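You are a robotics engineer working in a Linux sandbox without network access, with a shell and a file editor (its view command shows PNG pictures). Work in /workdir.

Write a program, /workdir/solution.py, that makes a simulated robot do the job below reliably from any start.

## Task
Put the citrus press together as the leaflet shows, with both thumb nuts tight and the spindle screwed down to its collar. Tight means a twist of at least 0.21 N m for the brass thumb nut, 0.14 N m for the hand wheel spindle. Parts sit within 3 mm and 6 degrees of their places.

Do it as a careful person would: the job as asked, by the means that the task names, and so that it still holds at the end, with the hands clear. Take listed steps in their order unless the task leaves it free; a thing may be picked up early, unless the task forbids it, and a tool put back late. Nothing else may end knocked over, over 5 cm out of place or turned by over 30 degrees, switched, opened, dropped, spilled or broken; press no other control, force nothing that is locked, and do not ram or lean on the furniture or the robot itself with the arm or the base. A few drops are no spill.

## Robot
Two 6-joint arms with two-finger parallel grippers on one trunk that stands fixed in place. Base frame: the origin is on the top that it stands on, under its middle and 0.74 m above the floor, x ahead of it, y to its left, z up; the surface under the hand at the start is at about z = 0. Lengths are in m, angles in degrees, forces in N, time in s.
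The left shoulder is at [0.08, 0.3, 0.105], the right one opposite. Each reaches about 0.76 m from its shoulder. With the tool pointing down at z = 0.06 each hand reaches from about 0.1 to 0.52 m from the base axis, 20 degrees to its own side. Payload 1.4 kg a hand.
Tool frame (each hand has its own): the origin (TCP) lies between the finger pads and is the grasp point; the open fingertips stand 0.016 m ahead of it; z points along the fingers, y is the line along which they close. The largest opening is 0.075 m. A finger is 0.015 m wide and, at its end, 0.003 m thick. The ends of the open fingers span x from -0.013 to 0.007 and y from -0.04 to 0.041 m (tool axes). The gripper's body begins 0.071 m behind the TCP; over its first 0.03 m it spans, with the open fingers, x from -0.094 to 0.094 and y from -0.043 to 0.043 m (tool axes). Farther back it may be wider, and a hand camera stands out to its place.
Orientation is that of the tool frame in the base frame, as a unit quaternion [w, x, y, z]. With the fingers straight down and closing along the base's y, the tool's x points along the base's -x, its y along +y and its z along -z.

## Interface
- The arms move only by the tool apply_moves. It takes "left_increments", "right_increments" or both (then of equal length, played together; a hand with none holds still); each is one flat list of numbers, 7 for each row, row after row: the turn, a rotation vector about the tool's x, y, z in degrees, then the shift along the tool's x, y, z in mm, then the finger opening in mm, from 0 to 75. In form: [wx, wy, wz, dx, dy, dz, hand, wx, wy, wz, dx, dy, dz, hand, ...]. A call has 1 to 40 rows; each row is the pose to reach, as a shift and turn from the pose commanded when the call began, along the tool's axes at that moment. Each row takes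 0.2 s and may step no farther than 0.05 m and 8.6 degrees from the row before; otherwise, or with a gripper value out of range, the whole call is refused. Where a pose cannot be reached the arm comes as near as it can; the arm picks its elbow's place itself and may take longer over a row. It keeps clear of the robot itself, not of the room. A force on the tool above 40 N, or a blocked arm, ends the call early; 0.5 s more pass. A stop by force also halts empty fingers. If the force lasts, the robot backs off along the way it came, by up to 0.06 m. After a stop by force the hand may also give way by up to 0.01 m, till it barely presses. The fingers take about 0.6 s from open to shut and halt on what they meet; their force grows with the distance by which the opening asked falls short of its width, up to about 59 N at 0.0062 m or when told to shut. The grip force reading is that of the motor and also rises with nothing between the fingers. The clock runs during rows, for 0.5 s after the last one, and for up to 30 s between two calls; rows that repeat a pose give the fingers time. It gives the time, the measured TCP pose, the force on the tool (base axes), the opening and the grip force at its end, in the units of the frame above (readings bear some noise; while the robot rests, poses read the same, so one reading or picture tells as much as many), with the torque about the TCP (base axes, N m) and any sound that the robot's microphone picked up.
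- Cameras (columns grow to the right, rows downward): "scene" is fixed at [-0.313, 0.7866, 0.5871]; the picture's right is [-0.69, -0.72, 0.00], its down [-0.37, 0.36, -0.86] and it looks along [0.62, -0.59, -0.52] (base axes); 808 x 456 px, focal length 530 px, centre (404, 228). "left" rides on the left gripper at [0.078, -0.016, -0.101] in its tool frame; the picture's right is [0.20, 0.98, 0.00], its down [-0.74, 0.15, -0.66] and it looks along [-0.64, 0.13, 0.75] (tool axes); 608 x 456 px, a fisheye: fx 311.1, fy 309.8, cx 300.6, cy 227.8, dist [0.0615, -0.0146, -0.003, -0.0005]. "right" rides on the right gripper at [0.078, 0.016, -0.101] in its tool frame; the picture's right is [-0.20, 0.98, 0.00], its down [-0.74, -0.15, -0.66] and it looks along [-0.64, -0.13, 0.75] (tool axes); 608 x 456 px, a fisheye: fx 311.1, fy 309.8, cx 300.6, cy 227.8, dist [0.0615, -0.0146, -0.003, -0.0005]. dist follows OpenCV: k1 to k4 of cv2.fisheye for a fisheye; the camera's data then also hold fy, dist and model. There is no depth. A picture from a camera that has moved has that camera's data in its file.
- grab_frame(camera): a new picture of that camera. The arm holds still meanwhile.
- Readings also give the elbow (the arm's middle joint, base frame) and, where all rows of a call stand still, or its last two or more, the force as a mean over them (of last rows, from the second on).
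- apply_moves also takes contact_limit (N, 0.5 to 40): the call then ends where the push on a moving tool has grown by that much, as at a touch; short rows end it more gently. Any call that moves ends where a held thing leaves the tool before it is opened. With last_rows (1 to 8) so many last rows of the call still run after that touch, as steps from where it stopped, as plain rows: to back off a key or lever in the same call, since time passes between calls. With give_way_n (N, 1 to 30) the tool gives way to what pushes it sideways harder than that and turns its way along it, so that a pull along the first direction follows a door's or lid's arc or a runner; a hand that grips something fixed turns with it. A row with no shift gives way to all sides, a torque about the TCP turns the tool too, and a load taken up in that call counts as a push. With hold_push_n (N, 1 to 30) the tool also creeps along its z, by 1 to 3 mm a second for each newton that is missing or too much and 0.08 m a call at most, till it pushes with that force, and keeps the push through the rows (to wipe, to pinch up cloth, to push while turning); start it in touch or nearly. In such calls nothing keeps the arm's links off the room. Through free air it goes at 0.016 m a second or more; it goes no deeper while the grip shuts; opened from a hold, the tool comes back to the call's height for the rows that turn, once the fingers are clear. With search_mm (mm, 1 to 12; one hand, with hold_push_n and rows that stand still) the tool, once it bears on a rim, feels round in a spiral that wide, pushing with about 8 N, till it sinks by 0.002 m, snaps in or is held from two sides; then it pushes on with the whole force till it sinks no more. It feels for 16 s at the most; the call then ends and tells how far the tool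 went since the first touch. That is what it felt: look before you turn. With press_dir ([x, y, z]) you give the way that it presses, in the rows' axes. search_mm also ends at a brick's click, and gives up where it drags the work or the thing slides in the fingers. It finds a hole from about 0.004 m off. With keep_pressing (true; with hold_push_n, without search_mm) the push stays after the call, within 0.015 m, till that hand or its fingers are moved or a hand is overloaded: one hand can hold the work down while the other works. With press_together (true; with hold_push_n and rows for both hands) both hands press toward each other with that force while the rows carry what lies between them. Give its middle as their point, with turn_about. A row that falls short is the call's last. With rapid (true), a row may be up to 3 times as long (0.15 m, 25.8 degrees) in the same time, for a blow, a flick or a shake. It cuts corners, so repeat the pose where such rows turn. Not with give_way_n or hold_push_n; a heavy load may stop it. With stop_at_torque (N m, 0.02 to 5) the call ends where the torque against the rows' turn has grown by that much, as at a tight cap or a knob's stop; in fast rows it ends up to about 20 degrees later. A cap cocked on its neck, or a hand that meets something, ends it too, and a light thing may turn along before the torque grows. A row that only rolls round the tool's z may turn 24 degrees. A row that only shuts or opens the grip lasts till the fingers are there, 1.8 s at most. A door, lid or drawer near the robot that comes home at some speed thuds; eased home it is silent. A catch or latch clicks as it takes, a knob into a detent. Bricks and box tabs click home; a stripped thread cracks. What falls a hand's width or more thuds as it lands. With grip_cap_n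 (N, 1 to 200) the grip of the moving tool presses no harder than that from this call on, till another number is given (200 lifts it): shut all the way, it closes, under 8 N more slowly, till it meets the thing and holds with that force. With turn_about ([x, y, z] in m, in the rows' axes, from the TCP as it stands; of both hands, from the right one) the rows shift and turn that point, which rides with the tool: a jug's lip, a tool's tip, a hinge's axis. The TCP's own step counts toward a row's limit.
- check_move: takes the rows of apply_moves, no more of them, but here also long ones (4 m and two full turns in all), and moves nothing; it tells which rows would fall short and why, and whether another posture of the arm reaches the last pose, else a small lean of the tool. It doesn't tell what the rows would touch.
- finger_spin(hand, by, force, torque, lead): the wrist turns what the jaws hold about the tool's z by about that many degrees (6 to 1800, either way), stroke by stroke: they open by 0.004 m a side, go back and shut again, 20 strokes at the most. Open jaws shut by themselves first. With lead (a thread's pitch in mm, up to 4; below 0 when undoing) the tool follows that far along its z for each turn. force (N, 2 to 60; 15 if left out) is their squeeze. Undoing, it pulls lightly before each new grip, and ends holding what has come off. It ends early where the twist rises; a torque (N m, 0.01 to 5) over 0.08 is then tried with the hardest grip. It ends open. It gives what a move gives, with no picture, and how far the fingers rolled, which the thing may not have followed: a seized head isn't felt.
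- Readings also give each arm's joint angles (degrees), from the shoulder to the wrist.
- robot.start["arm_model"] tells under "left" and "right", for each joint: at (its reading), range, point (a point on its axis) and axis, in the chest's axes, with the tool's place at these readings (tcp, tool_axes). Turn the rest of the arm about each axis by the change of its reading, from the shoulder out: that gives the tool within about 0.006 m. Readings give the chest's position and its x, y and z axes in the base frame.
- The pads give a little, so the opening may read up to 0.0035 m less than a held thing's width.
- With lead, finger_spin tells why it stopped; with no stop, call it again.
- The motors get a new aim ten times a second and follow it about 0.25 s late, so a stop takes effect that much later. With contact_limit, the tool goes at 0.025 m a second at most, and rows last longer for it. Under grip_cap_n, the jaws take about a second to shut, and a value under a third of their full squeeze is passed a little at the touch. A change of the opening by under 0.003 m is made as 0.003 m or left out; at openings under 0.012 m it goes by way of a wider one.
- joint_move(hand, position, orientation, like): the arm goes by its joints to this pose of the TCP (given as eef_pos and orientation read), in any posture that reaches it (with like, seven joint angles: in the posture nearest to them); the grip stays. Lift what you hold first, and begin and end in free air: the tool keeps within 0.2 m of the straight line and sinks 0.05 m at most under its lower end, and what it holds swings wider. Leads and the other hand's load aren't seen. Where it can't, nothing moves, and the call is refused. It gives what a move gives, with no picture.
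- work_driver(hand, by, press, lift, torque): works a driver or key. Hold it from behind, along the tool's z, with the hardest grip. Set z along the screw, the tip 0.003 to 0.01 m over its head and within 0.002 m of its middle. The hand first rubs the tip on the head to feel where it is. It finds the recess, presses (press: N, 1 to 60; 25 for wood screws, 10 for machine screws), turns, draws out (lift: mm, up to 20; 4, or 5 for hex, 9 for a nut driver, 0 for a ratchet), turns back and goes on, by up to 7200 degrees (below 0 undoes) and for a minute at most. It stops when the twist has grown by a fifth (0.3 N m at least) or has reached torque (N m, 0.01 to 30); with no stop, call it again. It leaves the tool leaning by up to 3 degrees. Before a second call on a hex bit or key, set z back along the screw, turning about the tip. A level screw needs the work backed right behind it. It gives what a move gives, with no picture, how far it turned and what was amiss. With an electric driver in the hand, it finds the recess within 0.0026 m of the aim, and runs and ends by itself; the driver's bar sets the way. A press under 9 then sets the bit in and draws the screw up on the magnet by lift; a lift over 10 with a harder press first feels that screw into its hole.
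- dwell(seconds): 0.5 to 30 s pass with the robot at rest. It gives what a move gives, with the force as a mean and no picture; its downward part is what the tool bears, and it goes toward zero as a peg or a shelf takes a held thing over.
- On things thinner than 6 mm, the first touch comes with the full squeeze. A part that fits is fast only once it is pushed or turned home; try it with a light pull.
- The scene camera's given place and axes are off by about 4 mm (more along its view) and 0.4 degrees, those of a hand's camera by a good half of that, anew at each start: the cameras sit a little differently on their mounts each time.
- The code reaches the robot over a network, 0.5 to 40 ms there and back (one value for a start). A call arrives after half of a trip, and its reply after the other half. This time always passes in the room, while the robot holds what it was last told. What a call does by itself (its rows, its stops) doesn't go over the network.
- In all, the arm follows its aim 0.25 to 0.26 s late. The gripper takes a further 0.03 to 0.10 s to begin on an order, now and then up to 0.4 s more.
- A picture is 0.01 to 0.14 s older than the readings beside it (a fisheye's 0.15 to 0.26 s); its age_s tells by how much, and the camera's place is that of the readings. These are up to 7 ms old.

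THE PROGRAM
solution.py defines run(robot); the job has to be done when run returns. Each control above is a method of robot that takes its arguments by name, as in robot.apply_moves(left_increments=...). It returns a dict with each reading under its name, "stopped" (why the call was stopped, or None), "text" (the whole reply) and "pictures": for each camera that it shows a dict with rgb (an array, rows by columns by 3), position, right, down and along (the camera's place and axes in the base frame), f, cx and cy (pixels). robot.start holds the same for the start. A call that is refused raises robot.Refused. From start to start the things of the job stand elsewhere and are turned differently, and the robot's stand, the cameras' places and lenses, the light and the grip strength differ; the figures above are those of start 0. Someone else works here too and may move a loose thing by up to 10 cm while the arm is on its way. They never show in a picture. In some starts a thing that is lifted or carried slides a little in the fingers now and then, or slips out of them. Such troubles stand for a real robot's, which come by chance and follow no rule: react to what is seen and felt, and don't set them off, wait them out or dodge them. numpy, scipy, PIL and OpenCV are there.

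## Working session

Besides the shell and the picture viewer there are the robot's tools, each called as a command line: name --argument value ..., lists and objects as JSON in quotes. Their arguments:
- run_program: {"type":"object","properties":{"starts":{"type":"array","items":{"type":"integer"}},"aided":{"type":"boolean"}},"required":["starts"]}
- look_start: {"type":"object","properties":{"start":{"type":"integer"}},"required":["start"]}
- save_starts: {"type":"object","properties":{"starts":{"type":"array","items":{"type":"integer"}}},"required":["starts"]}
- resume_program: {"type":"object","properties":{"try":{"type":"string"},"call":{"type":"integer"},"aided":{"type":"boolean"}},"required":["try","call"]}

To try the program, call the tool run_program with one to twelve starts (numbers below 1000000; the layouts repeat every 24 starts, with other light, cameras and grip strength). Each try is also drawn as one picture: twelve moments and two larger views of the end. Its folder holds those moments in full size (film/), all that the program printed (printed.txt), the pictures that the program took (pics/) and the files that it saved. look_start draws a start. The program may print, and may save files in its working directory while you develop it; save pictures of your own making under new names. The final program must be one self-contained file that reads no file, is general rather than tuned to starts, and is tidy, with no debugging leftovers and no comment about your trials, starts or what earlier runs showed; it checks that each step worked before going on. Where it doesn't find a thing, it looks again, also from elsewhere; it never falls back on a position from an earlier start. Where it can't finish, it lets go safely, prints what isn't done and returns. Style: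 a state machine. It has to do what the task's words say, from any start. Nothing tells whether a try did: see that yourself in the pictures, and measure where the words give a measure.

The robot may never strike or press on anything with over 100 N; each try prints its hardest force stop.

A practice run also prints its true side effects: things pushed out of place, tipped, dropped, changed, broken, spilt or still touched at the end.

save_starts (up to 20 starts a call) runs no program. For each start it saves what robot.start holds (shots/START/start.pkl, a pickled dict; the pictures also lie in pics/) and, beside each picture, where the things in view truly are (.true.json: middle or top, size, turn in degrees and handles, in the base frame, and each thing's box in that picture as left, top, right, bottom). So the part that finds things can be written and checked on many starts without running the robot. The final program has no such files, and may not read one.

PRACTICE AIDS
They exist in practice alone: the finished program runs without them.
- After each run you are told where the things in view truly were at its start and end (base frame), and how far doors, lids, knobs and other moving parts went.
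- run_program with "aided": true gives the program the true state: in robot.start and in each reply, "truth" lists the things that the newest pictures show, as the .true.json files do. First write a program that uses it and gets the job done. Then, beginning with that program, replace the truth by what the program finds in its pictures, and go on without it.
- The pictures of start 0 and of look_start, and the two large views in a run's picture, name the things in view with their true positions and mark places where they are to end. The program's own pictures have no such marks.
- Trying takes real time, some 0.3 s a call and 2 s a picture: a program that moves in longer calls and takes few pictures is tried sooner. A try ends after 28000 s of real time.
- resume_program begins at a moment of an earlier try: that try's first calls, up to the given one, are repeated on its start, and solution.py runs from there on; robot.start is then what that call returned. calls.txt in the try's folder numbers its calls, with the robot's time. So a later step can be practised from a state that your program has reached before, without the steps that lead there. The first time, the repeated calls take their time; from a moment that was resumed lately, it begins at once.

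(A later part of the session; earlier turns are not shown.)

```bash
cd /workdir; cat src/90_job.py
```

```text
# ---------------------------------------------------------------------------------------------
# The job
# ---------------------------------------------------------------------------------------------
GRIP_FORCE = 55
RUNNING_GRIP = 8  # N; with this grip the pads slip on a threaded part before it is tight
FELT_TWIST = 0.2  # N m; a smaller twist cannot be told from the joints' friction
ENTRY = 7.0  # a part is lined up this far above where it has to find its way in
SLIDE = (1.5, 9, 1.5, 4, 0.4, 4)  # the twist by which a part may slide between the pads
SETBACKS = 8  # so many things may go wrong in one step


@dataclass(eq=False)
class Errand:
    """One arm taking one part from its place to its seat or, if a spot is given, to that spot."""
    thing: Thing
    arm: Arm = None
    hold: Hold = None
    start: Place = None
    spot: Place = None
    target: np.ndarray = None  # the tool pose that the hand is going to, or working at
    turned: np.ndarray = field(default_factory=shift)  # the part's turn about its own z there
    span: float = 0.0  # how far the hand can swing it clockwise from there
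    grasped: np.ndarray = None  # the part's pose in the tool before it was lifted
    width: float = 0.0  # the opening with which it is held
    clear: float = 0.0  # the height to which it has to be lifted straight to be free
    watched: bool = False  # the other hand's camera looks on
    attempts: int = 0


class Job:
    """Each state is a method that returns the next state, or None at the end."""

    def __init__(self, robot):
        self.scene = Scene(robot.start)
        self.planner = Planner(self.scene)
        self.rig = Rig(robot, self.scene, self.planner)
        self.lookout = Lookout(self.scene, self.planner, self.rig)
        self.steps, self.errand, self.failed, self.setbacks = list(STEPS), None, None, 0

    def run(self, state):
        while state and self.setbacks < 2 * SETBACKS:
            try:
                state = state()
            except Setback as setback:
                print(f'{state.__name__}: {setback}')
                self.failed, self.setbacks, state = state.__name__, self.setbacks + 1, self.recover
        print('Not done: ' + ', '.join(step.kind.name for step in self.steps) if self.steps else 'The press is put together.')

    # --- getting to know the table ---

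    def get_up(self):
        for arm in self.scene.arms:
            self.rig.rise(arm)
        return self.find_base

    def find_base(self):
        """Find the base, the leaflet and the wall, keeping within the room that is known to be free."""
        scene, lookout = self.scene, self.lookout
        leaflet, = scene.all(LEAFLET)
        for _ in range(6):
            known = len(lookout.views)
            lookout.near = None if leaflet.pose is None else carry(leaflet.pose, [(40, -150, 0)])[0]
            lookout.sweep(scene.arms[::-1] if known else scene.arms, 4 if leaflet.pose is None else 2)
            if scene.base.pose is not None:
                scene.calibrate(lookout.views[known:])
            elif not scene.detect_base(lookout.views):
                continue
            if scene.detect_wall(lookout.views):
                self.planner.floor, lookout.near = SLEEVE_TOPS, None
                lookout.study_base(scene.arms[::-1], 3)
                return self.find_parts
        raise Setback('the base or the leaflet is not to be seen')

    def find_parts(self):
        scene, lookout = self.scene, self.lookout
        for _ in range(4):
            lookout.sweep(scene.arms, 3)
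            overhead = Overhead(scene, lookout.views)
            scene.walls = scene.wall_behind(*scene.all(LEAFLET), overhead)
            lookout.recognise(overhead)
            if not lookout.missing():
                break
        return self.choose

    def search(self):
        """Look for the part that is needed next, from new places each time: on the table, and on its seat."""
        scene, lookout, kind = self.scene, self.lookout, self.steps[0].kind
        self.planner.floor = SLEEVE_TOPS
        arms = sorted(scene.arms, key=lambda arm: length(arm.tool()[:3, 3] - lookout.near))
        for attempt in range(6):
            lookout.sweep([arms[attempt % 2]], 3)
            lookout.recognise(Overhead(scene, lookout.views))
            missing = [thing for thing in lookout.missing() if thing.kind is kind]
            if attempt and missing and missing[0].dropped and self.inspect(missing[0], self.seat().world):
                self.errand = Errand(missing[0])
                return self.check
            if not lookout.missing() or attempt and self.candidates():
                return self.choose
        raise Setback(f'the {kind.name} is not to be found')

    def candidates(self):
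        """The parts that could be used for the next step."""
        return [thing for thing in self.scene.known() if thing.kind is self.steps[0].kind and not thing.fitted]

    def lose(self, things):
        """Forget where these things are, and look for them again."""
        print(f'Looking again for the {things[0].name}.')
        self.lookout.begin(things[0].world()[:3, 3])
        self.errand, self.setbacks = None, self.setbacks + 1
        for thing in things:
            thing.pose = thing.holder = None
        return self.search

    def observe(self, arm, thing, *spreads, frame=None, least=None):
        """Take a picture to find a thing that may have shifted, and measure the rest. Returns as `refit`."""
        scene, view = self.scene, self.rig.look(arm)
        found = scene.refit(view, thing, spreads, frame, least)
        base = scene.measure(view, [other for other in scene.known() if other is not thing]).get(scene.base)
        if base and base.count > 80 and base.agreement < BASE.agreement:
            scene.refit(view, scene.base, [(0, 0, 4, 12, 12, 0), (0, 0, 12, 60, 60, 0)], least=0.42)
        return found

    # --- taking a part ---

    def seat(self):
        step, base = self.steps[0], self.scene.base
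        return Place(base.world() @ step.seat, step.narrows[0] + ENTRY - step.seat[Z, 3], base, step.thread is not None)

    def goal(self):
        return self.errand.spot or self.seat()

    def place_of(self, thing):
        """Where a thing is; one that is in the press comes out the way it went in."""
        world, seat = thing.world(), self.seat()
        return Place(world, max(seat.rise - (world - seat.world)[Z, 3], 10) if thing.holder else LIFT, thing.holder)

    def choose(self):
        """Plan the next errand."""
        self.errand, self.planner.floor = None, CRUISE
        if not self.steps or self.setbacks >= SETBACKS:
            return self.finish
        planner, seat, things = self.planner, self.seat(), self.candidates()
        things = [thing for thing in things if thing.holder] or things
        if not things:
            self.lookout.begin(seat.world[:3, 3])
            return self.search
        if seat.threaded and things[0].holder:
            self.errand = Errand(things[0])
            return self.take_up
        plans = [(planner.transfer(thing, self.place_of(thing), seat), thing, None) for thing in things]
        if max((plan[0] for plan, *_ in plans if plan), default=0) < 22:
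            for thing in things:
                stopover = planner.stopover(thing, self.place_of(thing), seat)
                plan = stopover and planner.transfer(thing, self.place_of(thing), stopover[1])
                if plan:
                    plans.append(((stopover[0] - 4, *plan[1:]), thing, stopover[1]))
        plans = [plan for plan in plans if plan[0]]
        if plans:
            (_, arm, hold), thing, spot = max(plans, key=lambda plan: plan[0][0])
            self.errand = Errand(thing, arm, hold, self.place_of(thing), spot)
            return self.reach
        planner.shunned = []
        if things[0].holder:
            raise Setback(f'no hand can take the {things[0].name} out again')
        return self.lose(things[:1] + [other for other in self.scene.known() if other.kind.holds and not other.holder
                                       and 0 < length((other.pose - things[0].pose)[:2, 3]) < 150])

    def approach(self, hold, tools, ease, rise):
        """Take the hand to above the easiest of the tool poses to which there is a way. Returns its index."""
        errand, rig = self.errand, self.rig
        arm, thing = errand.arm, errand.thing
        rig.park(self.scene.other(arm))
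        for index, lane in self.planner.accesses(arm, thing, hold, tools, ease, rise):
            errand.target, errand.turned = tools[index], thing.kind.turns()[index]
            way = lane + [shift(z=rise) @ tools[index]]
            if rig.travel(arm, arm.solve(way[0]), None if arm.load else gape(hold.width)):
                rig.glide(arm, way[1:])
                return index
        raise Setback(f'the {arm.name} hand finds no way there for the {thing.name}')

    def still_there(self):
        """Measure the part that is to be taken, as it may have been moved. Returns False if it is gone."""
        thing, world = self.errand.thing, self.errand.thing.world()
        leaning = world[Z, Z] < 0.99
        frame = shift(*carry(world, [thing.kind.patch])[0]) @ turn(Z, heading(world[:3, Z]))
        spread = (0, 4 * leaning, 6 * (leaning or thing.kind.period > 0), 8, 8, 0)
        return self.observe(self.errand.arm, thing, spread, frame=frame) is not False

    def reach(self):
        """Put the open fingers round the part, and see that it is still there."""
        errand, rig, planner = self.errand, self.rig, self.planner
        arm, thing, hold, rise = errand.arm, errand.thing, errand.hold, errand.start.rise
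        (tools,), (ease,) = planner.options(arm, thing, thing.world(), rise, [hold])
        self.approach(hold, tools, ease, rise)
        for _ in range(3):
            if not self.still_there():
                return self.lose([thing])
            tool = thing.world() @ errand.turned @ hold.tool
            if planner.clearance(arm, arm.solve(tool), gape(hold.width), ignore=[thing])[0] < -1.5:
                raise Setback(f'there is no room for the hand at the {thing.name}')
            rig.settle(arm, shift(z=rise) @ tool, [(0, 0, 0)], 2.5)
            opening = planner.widest(arm, tool, rise, thing, hold.width)
            rig.glide(arm, [tool], 8, grip=opening if abs(opening - arm.grip) > 3 else None)
            if self.still_there():
                target = thing.world() @ errand.turned @ hold.tool
                if length((target - tool)[:3, 3]) < 3.5 and rig.settle(arm, target, [(0, 0, 10)], 1.4, 0.7) < 3.5:
                    return self.grasp
            rig.glide(arm, [shift(z=rise) @ tool], 10)
        raise Setback(f'the fingers do not get round the {thing.name}')

    def grasp(self):
        errand, rig, scene = self.errand, self.rig, self.scene
        arm, thing, hold = errand.arm, errand.thing, errand.hold
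        rig.shut(arm, GRIP_FORCE)
        dbg('  gripped', thing.name, round(arm.opening, 1), 'of', hold.width)
        if not max(hold.width - 5, 1) < arm.opening < hold.width + 3:
            raise Setback(f'the fingers have not closed on the {thing.name} as they should')
        tool, world = arm.tool(), thing.world()
        aside = carry(inverse(tool) @ world @ errand.turned, [hold.tool[:3, 3]])[0, Y]
        scene.put(thing, tool @ shift(y=-aside) @ inverse(tool) @ world, arm, [1.5, 2, 1.5, 1, 0.4, 1], tool @ shift(z=9))
        scene.loosen(thing, [0, 0, 3 * bool(thing.kind.period), 0, 0, 0])
        arm.load, errand.grasped, errand.width = thing, thing.pose, arm.opening
        errand.start.world, errand.clear = world, world[Z, 3] + errand.start.rise
        rig.glide(arm, [shift(z=rise) @ tool for rise in (errand.start.rise / 3, errand.start.rise)], 8)
        return self.deliver

    def holding(self):
        return self.errand.arm.opening > max(self.errand.width - 6, 1)

    def see_load(self):
        """See that the part is still in the hand, and measure it there, as it may have slid."""
        arm, thing = self.errand.arm, self.errand.thing
        if not self.holding():
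            raise Setback(f'the {thing.name} is not in the hand')
        found = self.observe(arm, thing, SLIDE, (3, 25, 3, 8, 0.4, 8), frame=arm.tool() @ shift(z=9), least=0.24)
        dbg('  in hand', found, twist_of(thing.pose @ inverse(self.errand.grasped)).round(1))
        if found is False and not self.errand.spot:
            raise Setback(f'the {thing.name} does not show where it should in the hand')

    # --- setting it down ---

    def present_hold(self):
        """How the part is held; on the table, one that has sagged in the fingers comes to lie as it was taken."""
        errand = self.errand
        return Hold(inverse(errand.grasped if errand.spot else errand.thing.pose), errand.hold.width, 0)

    def tool_for(self, height):
        """The tool pose that has the part so high above its goal."""
        return shift(z=height) @ self.goal().world @ self.errand.turned @ self.present_hold().tool

    def height(self):
        """How far the part is above its seat."""
        return (self.errand.thing.world() - self.seat().world)[Z, 3]

    def key_points(self):
        """The points of the part, in its own axes, that must be in line."""
        return [(POST, 0, 0), (-POST, 0, 0)] if self.errand.thing.kind.period else [(0, 0, 0)]

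    def deliver(self):
        """Take the part to above its goal."""
        self.see_load()
        errand, goal, hold = self.errand, self.goal(), self.present_hold()
        errand.clear = 0
        (tools,), (ease,) = self.planner.placings(errand.arm, errand.thing, goal, [hold])
        index = self.approach(hold, tools, ease, goal.rise)
        errand.clear = goal.world[Z, 3] + goal.rise
        if goal.threaded:
            errand.span = self.planner.swings(errand.arm, errand.thing, goal.world, goal.rise, [hold])[1][0, index]
        return self.set_down if errand.spot else self.line_up

    def set_down(self):
        if not self.holding():
            raise Setback(f'the {self.errand.thing.name} is not in the hand')
        self.rig.glide(self.errand.arm, [self.tool_for(0)], 6, push=0)
        return self.release

    def watch(self, points):
        """Have the free hand's camera look at some points, across the line of sight of the working one's."""
        errand, planner, seat = self.errand, self.planner, self.seat()
        arm, watcher = errand.arm, self.scene.other(errand.arm)
        above, swung = self.tool_for(seat.rise), seat.world @ turn(Z, -np.linspace(0, errand.span, 4)) @ inverse(seat.world)
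        tools = [self.tool_for(0), self.tool_for(seat.rise / 2), shift(z=25) @ above, *(swung[1:] @ above)[:3 * seat.threaded]]
        arm.ahead = [q for q in arm.solve(np.array(tools)) if arm.leeway(q) > 0]
        sight, q = np.mean(points, 0) - (arm.tool() @ arm.mount)[:3, 3], None
        for distances in ((130, 230), (230, 400)):
            if q is None:
< truncated lines 287-335 >
... of its narrows, and then onto its seat or its thread."""
        errand, step = self.errand, self.steps[0]
        entered = np.array(step.narrows) - step.seat[Z, 3] - 5
        for height in entered[entered > 4]:
            self.sink(height)
        if step.thread:
            return self.start_thread
        if not step.loose:
            self.sink(0, min(entered[-1], 10))
            return self.release
        self.sink(4)
        self.see_load()
        self.rig.settle(errand.arm, self.tool_for(2), carry(errand.thing.pose, [(0, 0, 0)]), 0.6)
        dbg('  hover', (errand.thing.world() - self.goal().world)[:3, 3])
        if self.height() > 3.5:
            self.sink(0, 4)
        return self.release

    def release(self):
        errand, rig, scene = self.errand, self.rig, self.scene
        arm, thing, goal = errand.arm, errand.thing, self.goal()
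        free = (1, 1, 0) if self.steps[0].loose else (0, 0, goal.threaded)
        world = shift(*(thing.world() - goal.world)[:3, 3] * free) @ goal.world @ errand.turned
        rig.open(arm, gape(errand.hold.width))
        arm.load = None
        if goal.holder:
            scene.put(thing, world, goal.holder, [0.7, 0.7, 0.2 * bool(thing.kind.period), 0.7, 0.7, 0.7])
            scene.loosen(scene.base, [0, 0, 0.05, 0.15, 0.15, 0])
        else:
            scene.put(thing, world, None, [0.02, 0.02, 2, 2, 2, 0.5])
        self.withdraw(arm, thing)
        return self.choose if errand.spot else self.check

    def withdraw(self, arm, thing):
        """Take the open hand straight up off a part, and on to where it has room."""
        tool, planner = arm.tool(), self.planner
        top = carry(thing.world(), [thing.kind.shape.middle])[0, Z] + thing.kind.shape.middle[Z]
        lifted = shift(z=np.arange(6, max(top + 28 - tool[Z, 3], 19), 6)) @ tool
        for _ in range(2):
            gaps = planner.clearance(arm, arm.solve(lifted), arm.opening, ignore=[thing])
            for pose in lifted[np.minimum.accumulate(gaps) > np.clip(gaps[0] - 2, -10, 0)][::-1]:
                lane = planner.lane(arm, pose, arm.opening, alone=False)
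                if lane is not None:
                    self.rig.glide(arm, [pose] + lane, 12)
                    return
            self.rig.park(self.scene.other(arm))
        self.rig.glide(arm, [tool @ shift(z=-40)], 10)

    # --- threads ---

    def swing(self, start, end, lift=0.0, pace=8.0, **manner):
        """Swing the hand round the thread, between two angles clockwise of where its strokes begin.

        Returns whether the twist ended the swing.
        """
        errand, pitch = self.errand, self.steps[0].thread.pitch
        arm, shares = errand.arm, easing(int(abs(end - start) / pace + 0.99) or 1)
        heights = self.height() - pitch * shares * max(end - start, 0) / 360
        heights = np.maximum(heights, 0) + lift * np.minimum(1, 5 * np.minimum(shares, 1 - shares))
        poses = shift(z=heights) @ self.seat().world @ errand.turned @ turn(Z, -start - shares * (end - start))
        cut = self.rig.lead(arm, poses @ (self.present_hold() if arm.load else errand.hold).tool, **manner) or ''
        if cut and 'the torque grew' not in cut and 'left the tool' not in cut:
            raise Setback(f'the {arm.name} arm was stopped ({cut})')
        return 'the torque grew' in cut

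    def swung(self):
        """How far clockwise of the strokes' beginning the hand is."""
        errand = self.errand
        return -twist_of(errand.arm.tool() @ inverse(self.seat().world @ errand.turned @ errand.hold.tool))[Z]

    def stroke_start(self):
        errand = self.errand
        return shift(z=max(self.height(), 0)) @ self.seat().world @ errand.turned @ errand.hold.tool

    def swing_back(self):
        """Take the open fingers back round the part to where a stroke begins."""
        errand = self.errand
        for _ in range(3):
            if self.swung() > 6:
                self.swing(self.swung(), 0, lift=2, grip=gape(errand.hold.width + SWING_ROOM))
        self.rig.settle(errand.arm, self.stroke_start(), [(0, 0, 9)], 2, 1.2)

    def start_thread(self):
        """Push the part onto its thread and give it a first turn."""
        errand = self.errand
        for _ in range(4):
            height = self.height()
            self.rig.glide(errand.arm, [self.tool_for(height - 1)], 3, push=3)
            dbg('  push', round(self.height(), 2))
            if self.height() > height - 1.5:
                break
        self.swing(0, errand.span, pace=5, push=3)
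        dbg('  started', errand.span, round(self.height(), 2))
        return self.release

    def take_up(self):
        """Put the hand that can swing farthest round a part that sits on its thread."""
        errand, seat = self.errand, self.seat()
        plan = self.planner.best_swing(errand.thing, seat)
        if not plan:
            self.planner.shunned = []
            raise Setback(f'no hand can turn the {errand.thing.name}')
        errand.arm, errand.hold, tools, spans = plan
        index = self.approach(errand.hold, tools, spans - spans.max() + 20, min(self.height() + 20, seat.rise))
        errand.span = spans[index]
        dbg('  swing', errand.arm.name, 'tilt %.0f' % angle_between(errand.hold.tool[:3, 2], -np.eye(3)[2]), errand.span)
        self.see_thread()
        self.rig.glide(errand.arm, [self.stroke_start()], 6, grip=gape(errand.hold.width + SWING_ROOM))
        self.swing_back()
        return self.screw

    def see_thread(self):
        """Measure how far down its thread the part is."""
        thing = self.errand.thing
        self.scene.put(thing, shift(z=self.height()) @ self.seat().world, self.scene.base, [0.3, 0.3, 0, 0.3, 0.3, 0.2])
        if self.observe(self.errand.arm, thing, (1, 1, 0, 0, 0, 6)) is False:
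            raise Setback(f'the {thing.name} does not show on its thread')

    def screw(self):
        """Run the part down stroke by stroke, and see that it sinks."""
        errand, pitch = self.errand, self.steps[0].thread.pitch
        arm, thing, advance = errand.arm, errand.thing, pitch * errand.span / 360
        pushes, stalls, misses = 0 if errand.attempts else 2, 0, 0
        while stalls < 4:
            height = self.height()
            needed = max(int((height + 0.3) / advance) + 1, 3 if errand.attempts or stalls else 1)
            for stroke in range(min(needed, 5)):
                push = 1.5 * (1 + stalls) * (stroke < pushes)
                self.swing(0, errand.span, push=push, grip=0, grip_cap_n=RUNNING_GRIP + 3 * push)
                dbg('  stroke %.1f' % self.height(), 'open %.1f' % arm.opening, 'swung %.0f' % self.swung(), 'Tz %.2f' % self.twist())
                if arm.opening > errand.hold.width - 6:
                    thing.pose = shift(z=-np.clip(pitch * self.swung() / 360, 0, max(self.height(), 0))) @ thing.pose
                elif (misses := misses + 1) > 2:
                    raise Setback(f'the fingers do not hold the {thing.name}')
                self.swing_back()
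            self.see_thread()
            dbg('  height %.2f' % self.height(), 'of %.2f' % (height - min(needed, 5) * advance), tr(thing.name))
            stalled = height - self.height() < 0.4 * min(needed, 5) * advance
            if self.height() < 2.5 and (needed <= 5 or stalled):
                return self.tighten
            pushes, stalls = (5, stalls + 1) if stalled else (0, 0)
        raise Setback(f'the {thing.name} does not go down its thread')

    def twist(self):
        """The torque (N m) about the thread that the hand reads."""
        arm = self.errand.arm
        return (arm.torque + np.cross((arm.tool() - self.seat().world)[:3, 3] / 1000, arm.force))[Z]

    def tighten(self):
        """Turn the part slowly with a firm grip, till its twist is felt in two strokes running."""
        errand, thread = self.errand, self.steps[0].thread
        span, manner, firm = min(errand.span, 45), dict(pace=2, push=0, relax=False), []
        self.swing(0, span, **manner)
        friction = self.twist()
        self.swing_back()
        while len(firm) < 2 or firm[-1] != firm[-2] and len(firm) < 6:
            self.rig.shut(errand.arm, thread.grip)
            if errand.arm.opening < errand.hold.width - 6:
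                raise Setback(f'the fingers have lost the {errand.thing.name}')
            stopped = self.swing(0, span, stop_at_torque=4 * thread.twist, **manner)
            firm.append(stopped or self.twist() - friction > max(thread.twist, FELT_TWIST))
            dbg('  tighten', stopped, 'swung %.0f' % self.swung(), 'Tz %.2f - %.2f' % (self.twist(), friction), 'grip', self.rig.robot.last[errand.arm.name + '_gripper_force'])
            self.swing_back()
            dbg('   ', tr(errand.thing.name) if self.rig.look(errand.arm) else '')
        errand.attempts += 1
        # A part that has stayed down through several rounds of strokes is as tight as the firm grip makes it.
        if not all(firm[-2:]) and errand.attempts < 4:
            return self.screw
        errand.thing.tight = True
        self.withdraw(errand.arm, errand.thing)
        return self.check

    # --- checking and putting right ---

    def inspect(self, thing, world):
        """Look from two sides for a part at about that pose in the press. Returns whether it is there."""
        scene, before, sights = self.scene, (thing.pose, thing.holder), []
        scene.put(thing, world, scene.base, np.full(6, 0.2))
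        points = carry(world, load_balls(thing, shift())[::3, :3])
        for arm in sorted(scene.arms, key=lambda arm: length((arm.tool() - world)[:3, 3])) * 2:
            q = self.planner.viewpoint(arm, points, (140, 280), sights, (8, 45), [thing])
            if q is not None and self.rig.travel(arm, q, OPEN):
                if self.observe(arm, thing, self.seat_spread(0.2 if sights else 1)):
                    sights.append(world[:3, 3] - (arm.tool() @ arm.mount)[:3, 3])
            if len(sights) == 2:
                break
        if not sights:
            thing.pose, thing.holder = before
        return bool(sights)

    def seat_spread(self, share=1.0):
        """How far off its seat a part may have come to rest."""
        step = self.steps[0]
        return share * np.array([2, 4, 1, 2, 2, 8] if step.kind.period else [2, 2, 0, 4, 4, 12 if step.thread else 6])

    def sits(self):
        """Whether the part is on its seat or, if it is yet to be tightened, on its thread."""
        thing, step = self.errand.thing, self.steps[0]
        points = carry(inverse(step.seat) @ thing.pose, self.key_points())
        rise, aside = points[:, Z].max(), length(points.mean(0)[:2])
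        dbg('  sits rise %.1f aside %.1f' % (rise, aside), 'tilt %.1f' % angle_between(thing.pose[:3, Z], np.eye(3)[Z]), tr(thing.name, 0.03))
        highest = 2.5 if not step.thread else 3 if thing.tight else step.narrows[0] - step.seat[Z, 3]
        return -6 < rise < highest and aside < (2.3 + 0.4 * self.setbacks if step.loose else 5.5)

    def check(self):
        """See that the part sits as it should; if it does not, the step is done again."""
        errand, scene, step = self.errand, self.scene, self.steps[0]
        thing, world = errand.thing, errand.thing.world()
        arms = scene.arms if errand.watched else [errand.arm] if errand.arm else []
        found = False
        for arm in sorted(arms, key=lambda arm: arm is errand.arm):
            found = self.observe(arm, thing, self.seat_spread(0.2 if found else 1)) or found
        if arms and not (found and self.sits()) and not self.inspect(thing, world):
            thing.dropped, thing.tight = True, False
            return self.lose([thing])
        if not self.sits():
            thing.tight = False
            raise Setback(f'the {thing.name} does not sit as it should')
        if thing.tight or not step.thread:
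            thing.fitted, self.planner.shunned, self.setbacks = True, [], 0
            self.steps.pop(0)
        return self.choose

    def recover(self):
        """After a setback: get the hand free, and see what has become of the part."""
        errand, rig = self.errand, self.rig
        if not self.scene.wall_found:
            return self.find_base if self.setbacks < SETBACKS else None
        if not errand or not errand.arm:
            return self.choose
        arm, thing = errand.arm, errand.thing
        errand.watched = False
        rig.park(self.scene.other(arm))
        if arm.load and self.holding():
            return self.retreat
        if self.failed != 'check':
            self.shun()
        dropped, arm.load, self.errand = arm.load, None, None
        if dropped:
            self.scene.put(thing, thing.world(), None, np.zeros(6))
        rig.open(arm, max(arm.opening, gape(errand.hold.width)))
        if self.failed != 'check' and length((arm.tool() - thing.world())[:3, 3]) < thing.kind.shape.size + 60:
            self.withdraw(arm, thing)
        thing.dropped |= bool(dropped)
        return self.lose([thing]) if dropped else self.choose

    def shun(self):
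        if self.errand.target is not None:
            self.planner.shunned.append((self.errand.arm, self.errand.target))

    def retreat(self):
        """With the part still in the hand: let it go where it is safe, or else lift it clear for a new attempt."""
        errand = self.errand
        arm, lift = errand.arm, errand.clear - errand.thing.world()[Z, 3]
        errand.attempts += 1
        if errand.attempts > 1 or self.failed == 'grasp':
            self.shun()
        if self.failed == 'grasp':
            errand.spot, errand.turned = errand.start, shift()
            return self.set_down
        if self.failed in ('start_thread', 'release') or self.failed == 'retreat' and lift > ENTRY + 3:
            return self.release
        if self.failed == 'lower':  # it was not where it was thought to be
            self.scene.loosen(errand.thing, SLIDE, arm.tool() @ shift(z=9))
            errand.thing.agreement = 1.0
        if lift > 0 and self.failed != 'retreat':
            self.rig.glide(arm, [shift(z=lift) @ arm.tool()], 8)
        return self.deliver if errand.attempts < 3 and self.setbacks < SETBACKS and not errand.spot else self.set_aside

    def set_aside(self):
        """Pick a spot on the table for a part that the hand cannot fit as it holds it."""
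        errand = self.errand
        hold = Hold(inverse(errand.grasped), errand.hold.width, 0)
        for spot in [*self.planner.spots(errand.thing), errand.start]:
            (tools,), (ease,) = self.planner.placings(errand.arm, errand.thing, spot, [hold])
            if spot is errand.start or any(self.planner.accesses(errand.arm, errand.thing, hold, tools, ease - 20, spot.rise)):
                errand.spot = spot
                return self.deliver

    def finish(self):
        for arm in self.scene.arms:
            self.rig.park(arm)


def run(robot):
    job = Job(robot)
    job.run(job.get_up)
```

```bash
cd /workdir; sed -n 283,338p src/90_job.py; cat src/70_rig.py
```

```text
        arm.ahead = [q for q in arm.solve(np.array(tools)) if arm.leeway(q) > 0]
        sight, q = np.mean(points, 0) - (arm.tool() @ arm.mount)[:3, 3], None
        for distances in ((130, 230), (230, 400)):
            if q is None:
                q = planner.viewpoint(watcher, points, distances, [sight], (5, 55), [errand.thing, self.scene.base])
        arm.ahead = []
        return q is not None and self.rig.travel(watcher, q, OPEN)

    def line_up(self):
        """Bring the part right over its way in, as seen by both hands' cameras."""
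        errand, rig, scene = self.errand, self.rig, self.scene
        arm, thing, rise, play = errand.arm, errand.thing, self.seat().rise, self.steps[0].play
        if play < 2.5 and not errand.watched:
            errand.watched = self.watch(np.vstack([carry(thing.world(), self.key_points()) + [0, 0, z] for z in (-12, 0, 12)]))
        tolerance = max(0.7, 0.35 * play)
        for rounds in range(3):
            self.see_load()
            if errand.watched:
                self.observe(scene.other(arm), thing, (0.5, 3, 0.5, 2, 0.3, 2), frame=arm.tool() @ shift(z=9))
            points = carry(thing.pose, self.key_points())
            miss = length((carry(arm.tool(), points) - carry(self.tool_for(rise), points)) * [1, 1, 0.3]).max()
            dbg('  miss', round(miss, 2), 'sd', np.sqrt(np.diag(scene.doubt(thing, (0, 0, 0), scene.base))).round(2))
            rig.settle(arm, self.tool_for(rise), points, tolerance)
            if miss < tolerance + 0.8 + 0.5 * rounds:
                break
        return self.lower

    def sink(self, height, slack=2.0):
        """Lower the part to a height above its seat, jiggling it under a light push if it catches.

        Once it has been jiggled, it may stay above that height by the slack.
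        """
        errand, rig = self.errand, self.rig
        arm, thing = errand.arm, errand.thing
        for radius in (0, 1.2, 2.2, 3.2):
            if radius:
                share = np.linspace(0, 1, 21)[1:]
                around, size = 5 * np.pi * share, radius * np.minimum(1, 3 * np.minimum(share, 1 - share))
                centre = shift(*thing.world()[:3, 3])
                swing = turn(Z, 0.6 * size * np.sin(around * 0.6) * bool(thing.kind.period))
                sway = shift(size * np.cos(around), size * np.sin(around)) @ centre @ swing @ inverse(centre)
                rig.glide(arm, sway @ self.tool_for(self.height()), 3, push=2 + radius / 2)
            if not radius or self.height() > height + 2:
                rig.glide(arm, [self.tool_for(height)], 3 if self.height() - height < 30 else 8, push=min(radius, 1))
            dbg('  sink', height, 'radius', radius, '->', round(self.height(), 2), (thing.world() - self.goal().world)[:2, 3])
            if not self.holding():
                raise Setback(f'the {thing.name} is not in the hand')
            if self.height() < height + (max(slack, 2) if radius else 2):
                return
        raise Setback(f'the {thing.name} does not go down')

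    def lower(self):
        """Lower the part through each of its narrows, and then onto its seat or its thread."""
        errand, step = self.errand, self.steps[0]
        entered = np.array(step.narrows) - step.seat[Z, 3] - 5
        for height in entered[entered > 4]:
# ---------------------------------------------------------------------------------------------
# Moving and looking
# ---------------------------------------------------------------------------------------------
MAX_ROWS = 40


def row_lengths(tools):
    """The steps between tool poses, as shares of the longest row that is used."""
    steps = twist_of(inverse(tools[:-1]) @ tools[1:])
    return np.maximum(length(steps[:, :3]) / 7.5, length(steps[:, 3:]) / 42)


def easing(count):
    """Shares of a way for about so many rows, with a gentle end."""
    shares = np.arange(1, count + 1) / count
    return np.r_[shares[:-1], 1 - 0.4 / count, 1 - 0.12 / count, 1] if count > 1 else shares


class Rig:
    def __init__(self, robot, scene, planner):
        self.robot, self.scene, self.planner = robot, scene, planner

    def play(self, arm, aims, grip=None, **options):
        """Send rows of joint aims (as the robot reckons them), with one opening for all or one for each.

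        Returns why they were cut short, if they were.
        """
        grips = np.broadcast_to(arm.grip if grip is None else np.clip(grip, 0, OPEN), len(aims))
        aims = np.vstack([arm.aim, aims])
        pieces = np.ceil(row_lengths(arm.drawn_tool(aims)) / 1.11).clip(1).astype(int)
        aims = np.vstack([np.linspace(a, b, count + 1)[1:] for a, b, count in zip(aims, aims[1:], pieces)])
        grips, arm.grip = np.repeat(grips, pieces), float(grips[-1])
        for first in range(0, len(aims), MAX_ROWS):
            batch = aims[first:first + MAX_ROWS]
            rows = twist_of(inverse(arm.drawn_tool(arm.aim)) @ arm.drawn_tool(batch))
            rows = np.c_[rows, grips[first:first + MAX_ROWS]]
            try:
                reply = self.robot.apply_moves(**{arm.name + '_increments': rows.round(4).ravel().tolist()}, **options)
            except self.robot.Refused as refusal:
                raise Setback(f'the move was refused ({refusal})') from None
            for each in self.scene.arms:
                each.take(reply)
            self.scene.moved(arm, arm.read)
            short = next((f'{key}: {reply[key]}' for key in reply if 'out of reach' in key), None)
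            if reply['stopped'] or short:
                # A stop sets the aim to the reading; before a row that is out of reach, the aim stays at the last one.
                passed = np.vstack([arm.aim, batch])
                misses = np.abs(passed - arm.read).max(1)
                arm.aim = arm.read.copy() if reply['stopped'] or misses.min() > 1.3 else passed[misses.argmin()]
                return reply['stopped'] or short
            arm.aim = batch[-1]
        return None

    def must_play(self, arm, aims, grip=None, **options):
        cut = self.play(arm, aims, grip, **options)
        if cut:
            raise Setback(f'the {arm.name} arm was stopped ({cut})')

    def follow(self, arm, stops, grip=None):
        """Go through postures on straight joint moves, easing in and out of each."""
        aims, here = [], arm.aim
        for stop in stops:
            line = np.linspace(here, arm.reading_for(stop) + arm.leads.mean(0), 60)
            steps = np.maximum(row_lengths(arm.drawn_tool(line)), np.abs(line[1] - line[0]).max() / 9) + 1e-6
            covered = np.r_[0, np.cumsum(steps)]
            count = int(np.ceil(covered[-1] + 1.2))
            speeds = np.minimum(1, 0.4 * np.minimum(np.arange(count) + 1, count - np.arange(count)))
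            shares = np.interp(np.cumsum(speeds) / speeds.sum() * covered[-1], covered, np.linspace(0, 1, len(line)))
            aims.append(here + shares[:, None] * (line[-1] - here))
            here = line[-1]
        self.must_play(arm, np.vstack(aims + [here]), grip)

    def travel(self, arm, goal, grip=None):
        """Take an arm to a posture, if there is a free way. Returns whether there is."""
        stops = self.planner.route(arm, goal)
        if stops:
            self.follow(arm, stops, grip)
        return bool(stops)

    def rise(self, arm):
        """Lift a hand straight up out of whatever is round it, tilting it no more than it must."""
        tool, stops = arm.tool(), []
        out = turn(Z, heading(tool[:3, 3] - arm.foot[:3, 3]))
        tools = out @ turn(Y, -np.arange(0.0, 50)) @ inverse(out) @ tool
        for height in np.arange(tool[Z, 3] + 25, TALLEST + 65, 25):
            tools[:, :3, 3] = [*tool[:2, 3], height]
            q = arm.solve(tools)
            stops.append(q[np.argmax(arm.leeway(q) > 2)])
        self.must_play(arm, arm.reading_for(np.array(stops)))
        self.follow(arm, [HIGH + [arm.q[0], 0, 0, 0, 0, 0]])

    def park(self, arm):
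        """Take an arm out of the other's way: aside or, where that is not known to be free, drawn in."""
        for parked in (arm.aside, HIGH + [35 * arm.side, 0, 0, 0, 0, 0]):
            if np.abs(arm.q - parked).max() < 8:
                return
            if self.planner.clearance(arm, parked, OPEN, floor=self.planner.floor)[0] > 5 and self.travel(arm, parked):
                return
        print(f'The {arm.name} arm finds no free way to draw in.')

    def slide(self, arm, tools, pace=10.0, **manner):
        """Move the tool on straight lines through poses, by `pace` mm a row; the manner is that of `lead`."""
        path = [arm.tool()]
        for index, tool in enumerate(tools):
            start, way = path[-1], twist_of(inverse(path[-1]) @ tool)
            count = int(np.ceil(max(length(way[3:]) / pace, length(way[:3]) / min(0.7 * pace, 7), 0.1)))
            shares = easing(count) if index == len(tools) - 1 else np.arange(1, count + 1) / count
            path += list(start @ twisted(shares[:, None] * way))
        return self.lead(arm, np.array(path[1:]), **manner)

    def lead(self, arm, tools, push=None, grip=None, relax=True, **options):
        """Go through tool poses, one a row, with each joint aimed ahead by its friction.

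        A new opening is taken up before the move. With a push (N, downward) the tool is taken to
        touch something; without, the joints' leads are corrected by how well they arrive.
        """
        q = arm.solve(tools)
        if (arm.leeway(q) < -1.5).any():
            raise Setback(f'the {arm.name} arm cannot reach there')
        reads, middle = np.vstack([arm.read, arm.reading_for(q)]), arm.leads.mean(0)
        reached, ways = arm.read, [np.zeros(6)]
        for read in reads[1:]:
            moving = np.abs(read - reached) > 0.035
            ways.append(np.where(moving, np.sign(read - reached), ways[-1]))
            reached = np.where(moving, read, reached)
        aims = reads[1:] + middle + np.array(ways[1:]) * (arm.leads[1] - middle)
        aims = np.vstack([aims, aims[-1], reads[-1] + middle if relax else aims[-1]])
        if push:
            aims += push * arm.yielding(q[-1]) * np.minimum(np.arange(1, len(aims) + 1) / 3, 1)[:, None]
        if grip is not None:
            aims = np.vstack([np.tile(arm.read + middle, (3, 1)), aims])
            grip = np.r_[arm.grip, np.full(len(aims) - 1, grip)]
        cut = self.play(arm, np.clip(aims, *(arm.limits + [-1.5, 1.5]).T), grip, **options)
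        if push is None and not cut:
            change = np.clip(0.7 * (reads[-1] - arm.read), -0.3, 0.3) * np.abs(ways[-1])
            arm.leads += change * (0.6 + 0.4 * ways[-1] * [[-1], [1]])
            middle, half = arm.leads.mean(0), np.clip((arm.leads[1] - arm.leads[0]) / 2, 0.4 * FRICTION, 1.8 * FRICTION)
            arm.leads = np.clip(middle, -2.5, 2.5) + half * [[-1], [1]]
        return cut

    def glide(self, arm, tools, pace=14.0, **manner):
        """Slide, where nothing should stop the arm."""
        cut = self.slide(arm, tools, pace, **manner) if len(tools) else None
        if cut:
            raise Setback(f'the {arm.name} arm was stopped ({cut})')

    def settle(self, arm, tool, points, tolerance, upright=0.4):
        """Nudge the tool till some points (in its axes) are where that pose has them; height counts by `upright`.

        Returns by how much they still miss.
        """
        for nudges in range(6):
            miss = length((carry(arm.tool(), points) - carry(tool, points)) * [1, 1, upright]).max()
            if miss < tolerance * (1 + 0.15 * nudges) or nudges == 5:
                return miss
            self.glide(arm, [tool], 5)

    def shut(self, arm, force):
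        self.must_play(arm, [arm.aim] * 3, 0, grip_cap_n=force)

    def open(self, arm, opening):
        """Take the strain off the arm, then open the fingers."""
        if self.play(arm, [arm.read + arm.leads.mean(0)] * 4, [arm.grip, arm.grip, opening, opening]):
            self.play(arm, [arm.aim] * 3, opening)

    def look(self, arm):
        picture = self.robot.grab_frame(camera=arm.name)['pictures'][arm.name]
        return View(arm, self.scene.other(arm), picture['rgb'])
```

```bash
cd /workdir; cat src/00_head.py src/20_parts.py src/80_lookout.py
```

```text
"""Put the citrus press together with two arms.

The program is a state machine (class Job, at the end). It rests on three layers:

* Scene: a Kalman filter over the arms' calibration and the pose of every part. It is fed by
  fitting the parts' outlines to the edges in the hand cameras' pictures.
* Planner: grasps, viewpoints and routes that keep clear of everything in the scene.
* Rig: motion with allowance for the joints' friction, and pictures.

Lengths are in mm and angles in degrees. Poses are 4 x 4 matrices. A twist is a rotation vector
followed by a shift.
"""
from dataclasses import dataclass, field
from functools import lru_cache

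import cv2
import numpy as np
from scipy.ndimage import distance_transform_edt
from scipy.sparse.csgraph import dijkstra
from scipy.spatial import ConvexHull
from scipy.spatial.transform import Rotation

cv2.setNumThreads(1)
RANDOM = np.random.default_rng(0)


class Setback(Exception):
    """A step did not work; the state machine decides how to go on."""


# ---------------------------------------------------------------------------------------------
# The parts. Each has its origin in the middle of its underside, with z up as it is fitted.
# ---------------------------------------------------------------------------------------------
POST = 72.0  # the posts stand this far to either side of the base's middle
POST_THREAD, POST_TOP = 226.0, 241.0


def pointing(azimuth, tilt):
    """Tool orientation with the fingers tilted from straight down toward an azimuth."""
    return turn(Z, azimuth) @ turn(Y, 180 - np.asarray(tilt, float))


@dataclass(eq=False)
class Hold:
    """A way to hold a part: the tool's pose in the part's axes, and the width between the fingers."""
    tool: np.ndarray
    width: float
    drawback: float


def pinches(width, floors, tilts, places=(shift(),), drawback=0.0):
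    """Holds that lean toward the x axis of each place, with the fingertips down to each floor."""
    sines, cosines = np.sin(np.radians(tilts)), np.cos(np.radians(tilts))
    return [Hold(place @ shift(4.5 * sin, 0, floor + 7 * cos + 8 * abs(sin)) @ pointing(0, tilt) @ shift(1, 0, -9),
                 width, drawback + abs(tilt) / 30)
            for place in places for floor in floors for tilt, sin, cos in zip(tilts, sines, cosines)]


@dataclass(eq=False)
class Kind:
    name: str
    shape: Shape
    period: float = 0  # it looks the same after this turn about z; 0 if it is round
    colour: str = 'steel'
    patch: tuple = (0, 0, 0)  # a point of the part near which that colour shows from above
    holds: list = ()
    rests: list = field(default_factory=lambda: [shift()])  # how it may lie on the table
    agreement: float = 0.3  # at least this share of its outline meets edges in a picture that shows it

    def turns(self):
        """The turns about z that make no difference."""
        return turn(Z, np.arange(0, 360, self.period or 7.5))


def post(x):
    return Lathe([(0, 16), (8.9, 16), (8.9, 112), (4.95, 112), (4.95, POST_THREAD), (3.5, POST_THREAD),
                  (3.5, POST_TOP), (0, POST_TOP)], x)


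STEEP, LEANING = range(-20, 41, 10), (0, 10, 20, 26, 32, 38, 44, 52, 60, 68)
BASE = Kind('base', Shape(box((-95, 95), (-60, 60), (0, 16)), tube(32.4, 28.9, 16, 20.4), post(POST), post(-POST)),
            180, 'green', (0, 0, 16))
CUP = Kind('cup', Shape(Lathe([(0, 0), (25.6, 0), (29, 50), (26.8, 50), (23.6, 2), (0, 2)])),
           holds=pinches(56, [30], STEEP))
SIEVE = Kind('sieve', Shape(Lathe([(0, 0), (18.8, 0), (26.5, 14), (29.5, 14), (29.5, 26), (26.3, 26), (16.4, 2.6),
                                   (0, 2.6)])), 0, 'yellow', (0, 0, 20), pinches(59, [16], STEEP))
CRADLE = Kind('cradle', Shape(tube(39.8, 32, 0, 12), eye_ring(12.7, 5.4, 12, POST), eye_ring(12.7, 5.4, 12, -POST),
                              box((38, 61), (-7.9, 7.9), (1, 11.4)), box((-61, -38), (-7.9, 7.9), (1, 11.4))), 180,
              holds=pinches(8, [2.5], LEANING, [turn(Z, around) @ shift(35.6) @ turn(Z, side)
                                                for around in range(45, 136, 15) for side in (90, -90)]),
              agreement=0.28)
FUNNEL = Kind('funnel', Shape(Lathe([(9.8, 0), (13.8, 0), (13.8, 6), (30.5, 22), (30.5, 28), (36, 28), (36, 44),
                                     (33, 44), (33, 31), (27.2, 31), (27.2, 24), (9.8, 7)])),
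              holds=pinches(3.5, [33.5], STEEP, shift(y=[34.1, -34.1])))
CONE = Kind('cone', Shape(Lathe([(0, 0), (31.5, 0), (31.5, 2.5), (22.8, 2.5), (22.7, 23.5), (17.4, 33.2), (7.8, 39),
                                 (0, 41)], smooth=(4, 5, 6))), 0, 'orange', (0, 0, 20), pinches(45, [13.5], STEEP))
DOME = Kind('dome', Shape(Lathe([(0, 0), (30.7, 0), (30.7, 25.3), (27.1, 32.9), (22.4, 39.6), (9.8, 45.5), (9.7, 58),
                                 (0, 58)], smooth=(2, 3, 4))), holds=pinches(19.6, [46], STEEP))
SLEEVE = Kind('sleeve', Shape(tube(9.1, 5.2, 0, 90)), 0, 'black', (0, 0, 50), pinches(18.2, [36, 58], range(30, 66, 5)))
YOKE = Kind('yoke', Shape(tube(17, 5.9, 0, 14), tube(12.6, 5.3, 0, 14, POST), tube(12.6, 5.3, 0, 14, -POST),
                          box((14, 62), (-8, 8), (1, 13.5)), box((-62, -14), (-8, 8), (1, 13.5))),
            180, 'green', (0, 0, 12),
            pinches(34, [2.5], LEANING, turn(Z, [-29, -15, 0, 15, 29]), 1)
            + pinches(34, [4.5], LEANING, turn(Z, [-38, 38]), 2) + pinches(34, [6], LEANING, turn(Z, [-44, 44]), 3.5)
            + pinches(16, [2.5], LEANING, shift([-36, 36]), 1.5))
NUT = Kind('nut', Shape(Lathe([(3.9, 0), (8.5, 0), (8.5, 5.2), (13.9, 5.2), (13.9, 15.6), (3.9, 15.6)])),
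           0, 'brass', (0, 0, 12), pinches(28, [3.5], LEANING))
SPINDLE = Kind('spindle', Shape(Lathe([(0, 0), (4.1, 0), (5.3, 6), (5.3, 38), (11, 38), (11, 43), (5.9, 43), (5.9, 62.8),
                                       (22.2, 62.8), (23.7, 64.2), (23.7, 76), (22.2, 77.4), (0, 77.4)],
                                      smooth=(2, 8, 9, 10, 11))),
               0, 'black', (0, 0, 69),
               pinches(48, [58], range(36, 101, 8))
               + [Hold(shift(23, 0, 70) @ turn(Y, -90) @ turn(Z, roll), 15.5, 0) for roll in (90, -90)],
               [shift(z=3.9) @ turn(Y, 72), shift(z=13.5) @ turn(Y, 81)], 0.26)
BOARD = Kind('peg board', Shape(box((-85, 85), (-28, 28), (0, 9.6)), box((35, 75), (-20, 20), (9.6, 50))),
             360, 'beech', (55, 0, 48))
PEGS = shift([-62, -10], 0, 9.6)  # where the sleeves stand on the board
PERCHES = {YOKE: shift(55, 0, 50), NUT: shift(64, 9, 50)}  # where these can rest on the board's block
LEAFLET = Kind('leaflet', Shape(  # a wedge, with the green plan that is printed on its front
    Block([(x, y, z) for x in (-210, 210) for y, z in ((-96, 0), (40, 265), (96, 0))]),
    Block([(x, y + depth, z) for x in (66, 176) for y, z in ((-91.4, 9), (-60.1, 70)) for depth in (-0.5, 4)])),
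    360, 'green', (84, -85, 22))


@dataclass
class Thread:
    pitch: float
    twist: float  # N m that make it tight
    grip: float  # N with which the pads slip at about twice that twist


@dataclass(eq=False)
class Step:
    """A step of the leaflet: a part and its seat, in the base's axes."""
    kind: Kind
    seat: np.ndarray
    narrows: tuple  # the heights at which it has to find its way in, from the top down
    play: float  # how far to the side it may be there
    thread: Thread = None

    @property
    def loose(self):
        """Whether it has room to sit off its place, as neither a post nor a thread guides it."""
        return self.narrows[0] < POST_THREAD


STEPS = [Step(CUP, shift(z=18), (20.4,), 3),
         Step(SIEVE, shift(z=54), (68,), 4),
         Step(CRADLE, shift(z=112), (POST_TOP, POST_THREAD), 1.8),
         Step(FUNNEL, shift(z=96), (124,), 4),
         Step(CONE, shift(z=127), (140,), 1.5),
         Step(DOME, shift(z=130), (168,), 4),
         *(Step(SLEEVE, shift(x, 0, 124), (POST_TOP, POST_THREAD), 1.6) for x in (POST, -POST)),
         Step(YOKE, shift(z=214), (POST_TOP, POST_THREAD), 1.7),
         *(Step(NUT, shift(x, 0, 228), (POST_TOP,), 1, Thread(1.25, 0.21, 200)) for x in (POST, -POST)),
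         Step(SPINDLE, shift(z=190), (228,), 2, Thread(3, 0.14, 22))]


class Lookout:
    """Finds things on the table, with both hands' cameras."""

    def __init__(self, scene, planner, rig):
        self.scene, self.planner, self.rig = scene, planner, rig
        xy = np.stack(np.meshgrid(np.arange(-190, 800, 35), np.arange(-700, 740, 35)), -1).reshape(-1, 2)
        self.points = np.c_[xy, np.full(len(xy), 12.0)]
        self.begin()

    def begin(self, near=None):
        """Start a new search with no pictures, above all round a place."""
        self.views, self.near = [], near

    def wanted(self):
        """How much a further picture of each point of the table is wanted."""
        scene, points = self.scene, self.points
        reach = np.min([length(points - arm.foot[:3, 3]) for arm in scene.arms], 0)
        wanted = np.clip((720 - reach) / 120, 0, 1) * scene.free(points[:, :2])
        if self.near is None:
            wanted *= 0.25 + np.exp(-(length((points - [320, 50, 0]) * [1, 0.65, 0]) / 350) ** 2)
        else:
            wanted *= 0.03 + np.exp(-(length((points - self.near)[:, :2]) / 130) ** 2)
        return wanted * np.exp(-sum(self.planner.sight_lines(view, points) for view in self.views) / 0.6)

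    def sweep(self, arms, count):
        """Take so many pictures with each arm."""
        for arm in arms:
            self.rig.park(self.scene.other(arm))
            wanted = self.wanted()
            for _ in range(count):
                q = self.planner.vantage(arm, self.points, wanted)
                if q is not None and self.visit(arm, q):
                    wanted *= np.exp(-self.planner.sight_lines(self.views[-1], self.points) / 0.6)

    def visit(self, arm, q):
        arrived = self.rig.travel(arm, q, OPEN)
        if arrived:
            self.views.append(self.rig.look(arm))
        return arrived

    def study_base(self, arms, count):
        """Calibrate the arms by pictures of the base, from postures unlike those so far."""
        base = self.scene.base
        for arm in arms:
            self.rig.park(self.scene.other(arm))
            for _ in range(count):
                points = carry(base.world(), [(x, y, z) for x in (-80, 80) for y, z in ((-55, 16), (55, 16), (0, 130))])
                so_far = np.array([view.read for view in self.views if view.arm is arm] or [arm.read])
                q = self.planner.viewpoint(arm, points, (270, 430), elevations=(30, 80), subjects=[base], unlike=so_far)
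                if q is not None and self.visit(arm, q):
                    self.scene.calibrate(self.views[-1:])

    def missing(self):
        return [thing for thing in self.scene.things if thing.pose is None]

    def recognise(self, overhead):
        """Look for the missing things in the pictures so far."""
        scene = self.scene
        board, = scene.all(BOARD)
        for thing in self.missing():
            if thing.kind is SLEEVE and board.pose is not None:
                pegs = [peg for peg in board.world() @ PEGS if all(
                    length(other.world()[:3, 3] - peg[:3, 3]) > 20 for other in scene.known() if other.kind is SLEEVE)]
                if scene.try_out(thing, [(0.2, peg, [1, 1, 0.02, 2, 2, 0.5]) for peg in pegs], self.views):
                    continue
            scene.detect(thing, overhead)
```

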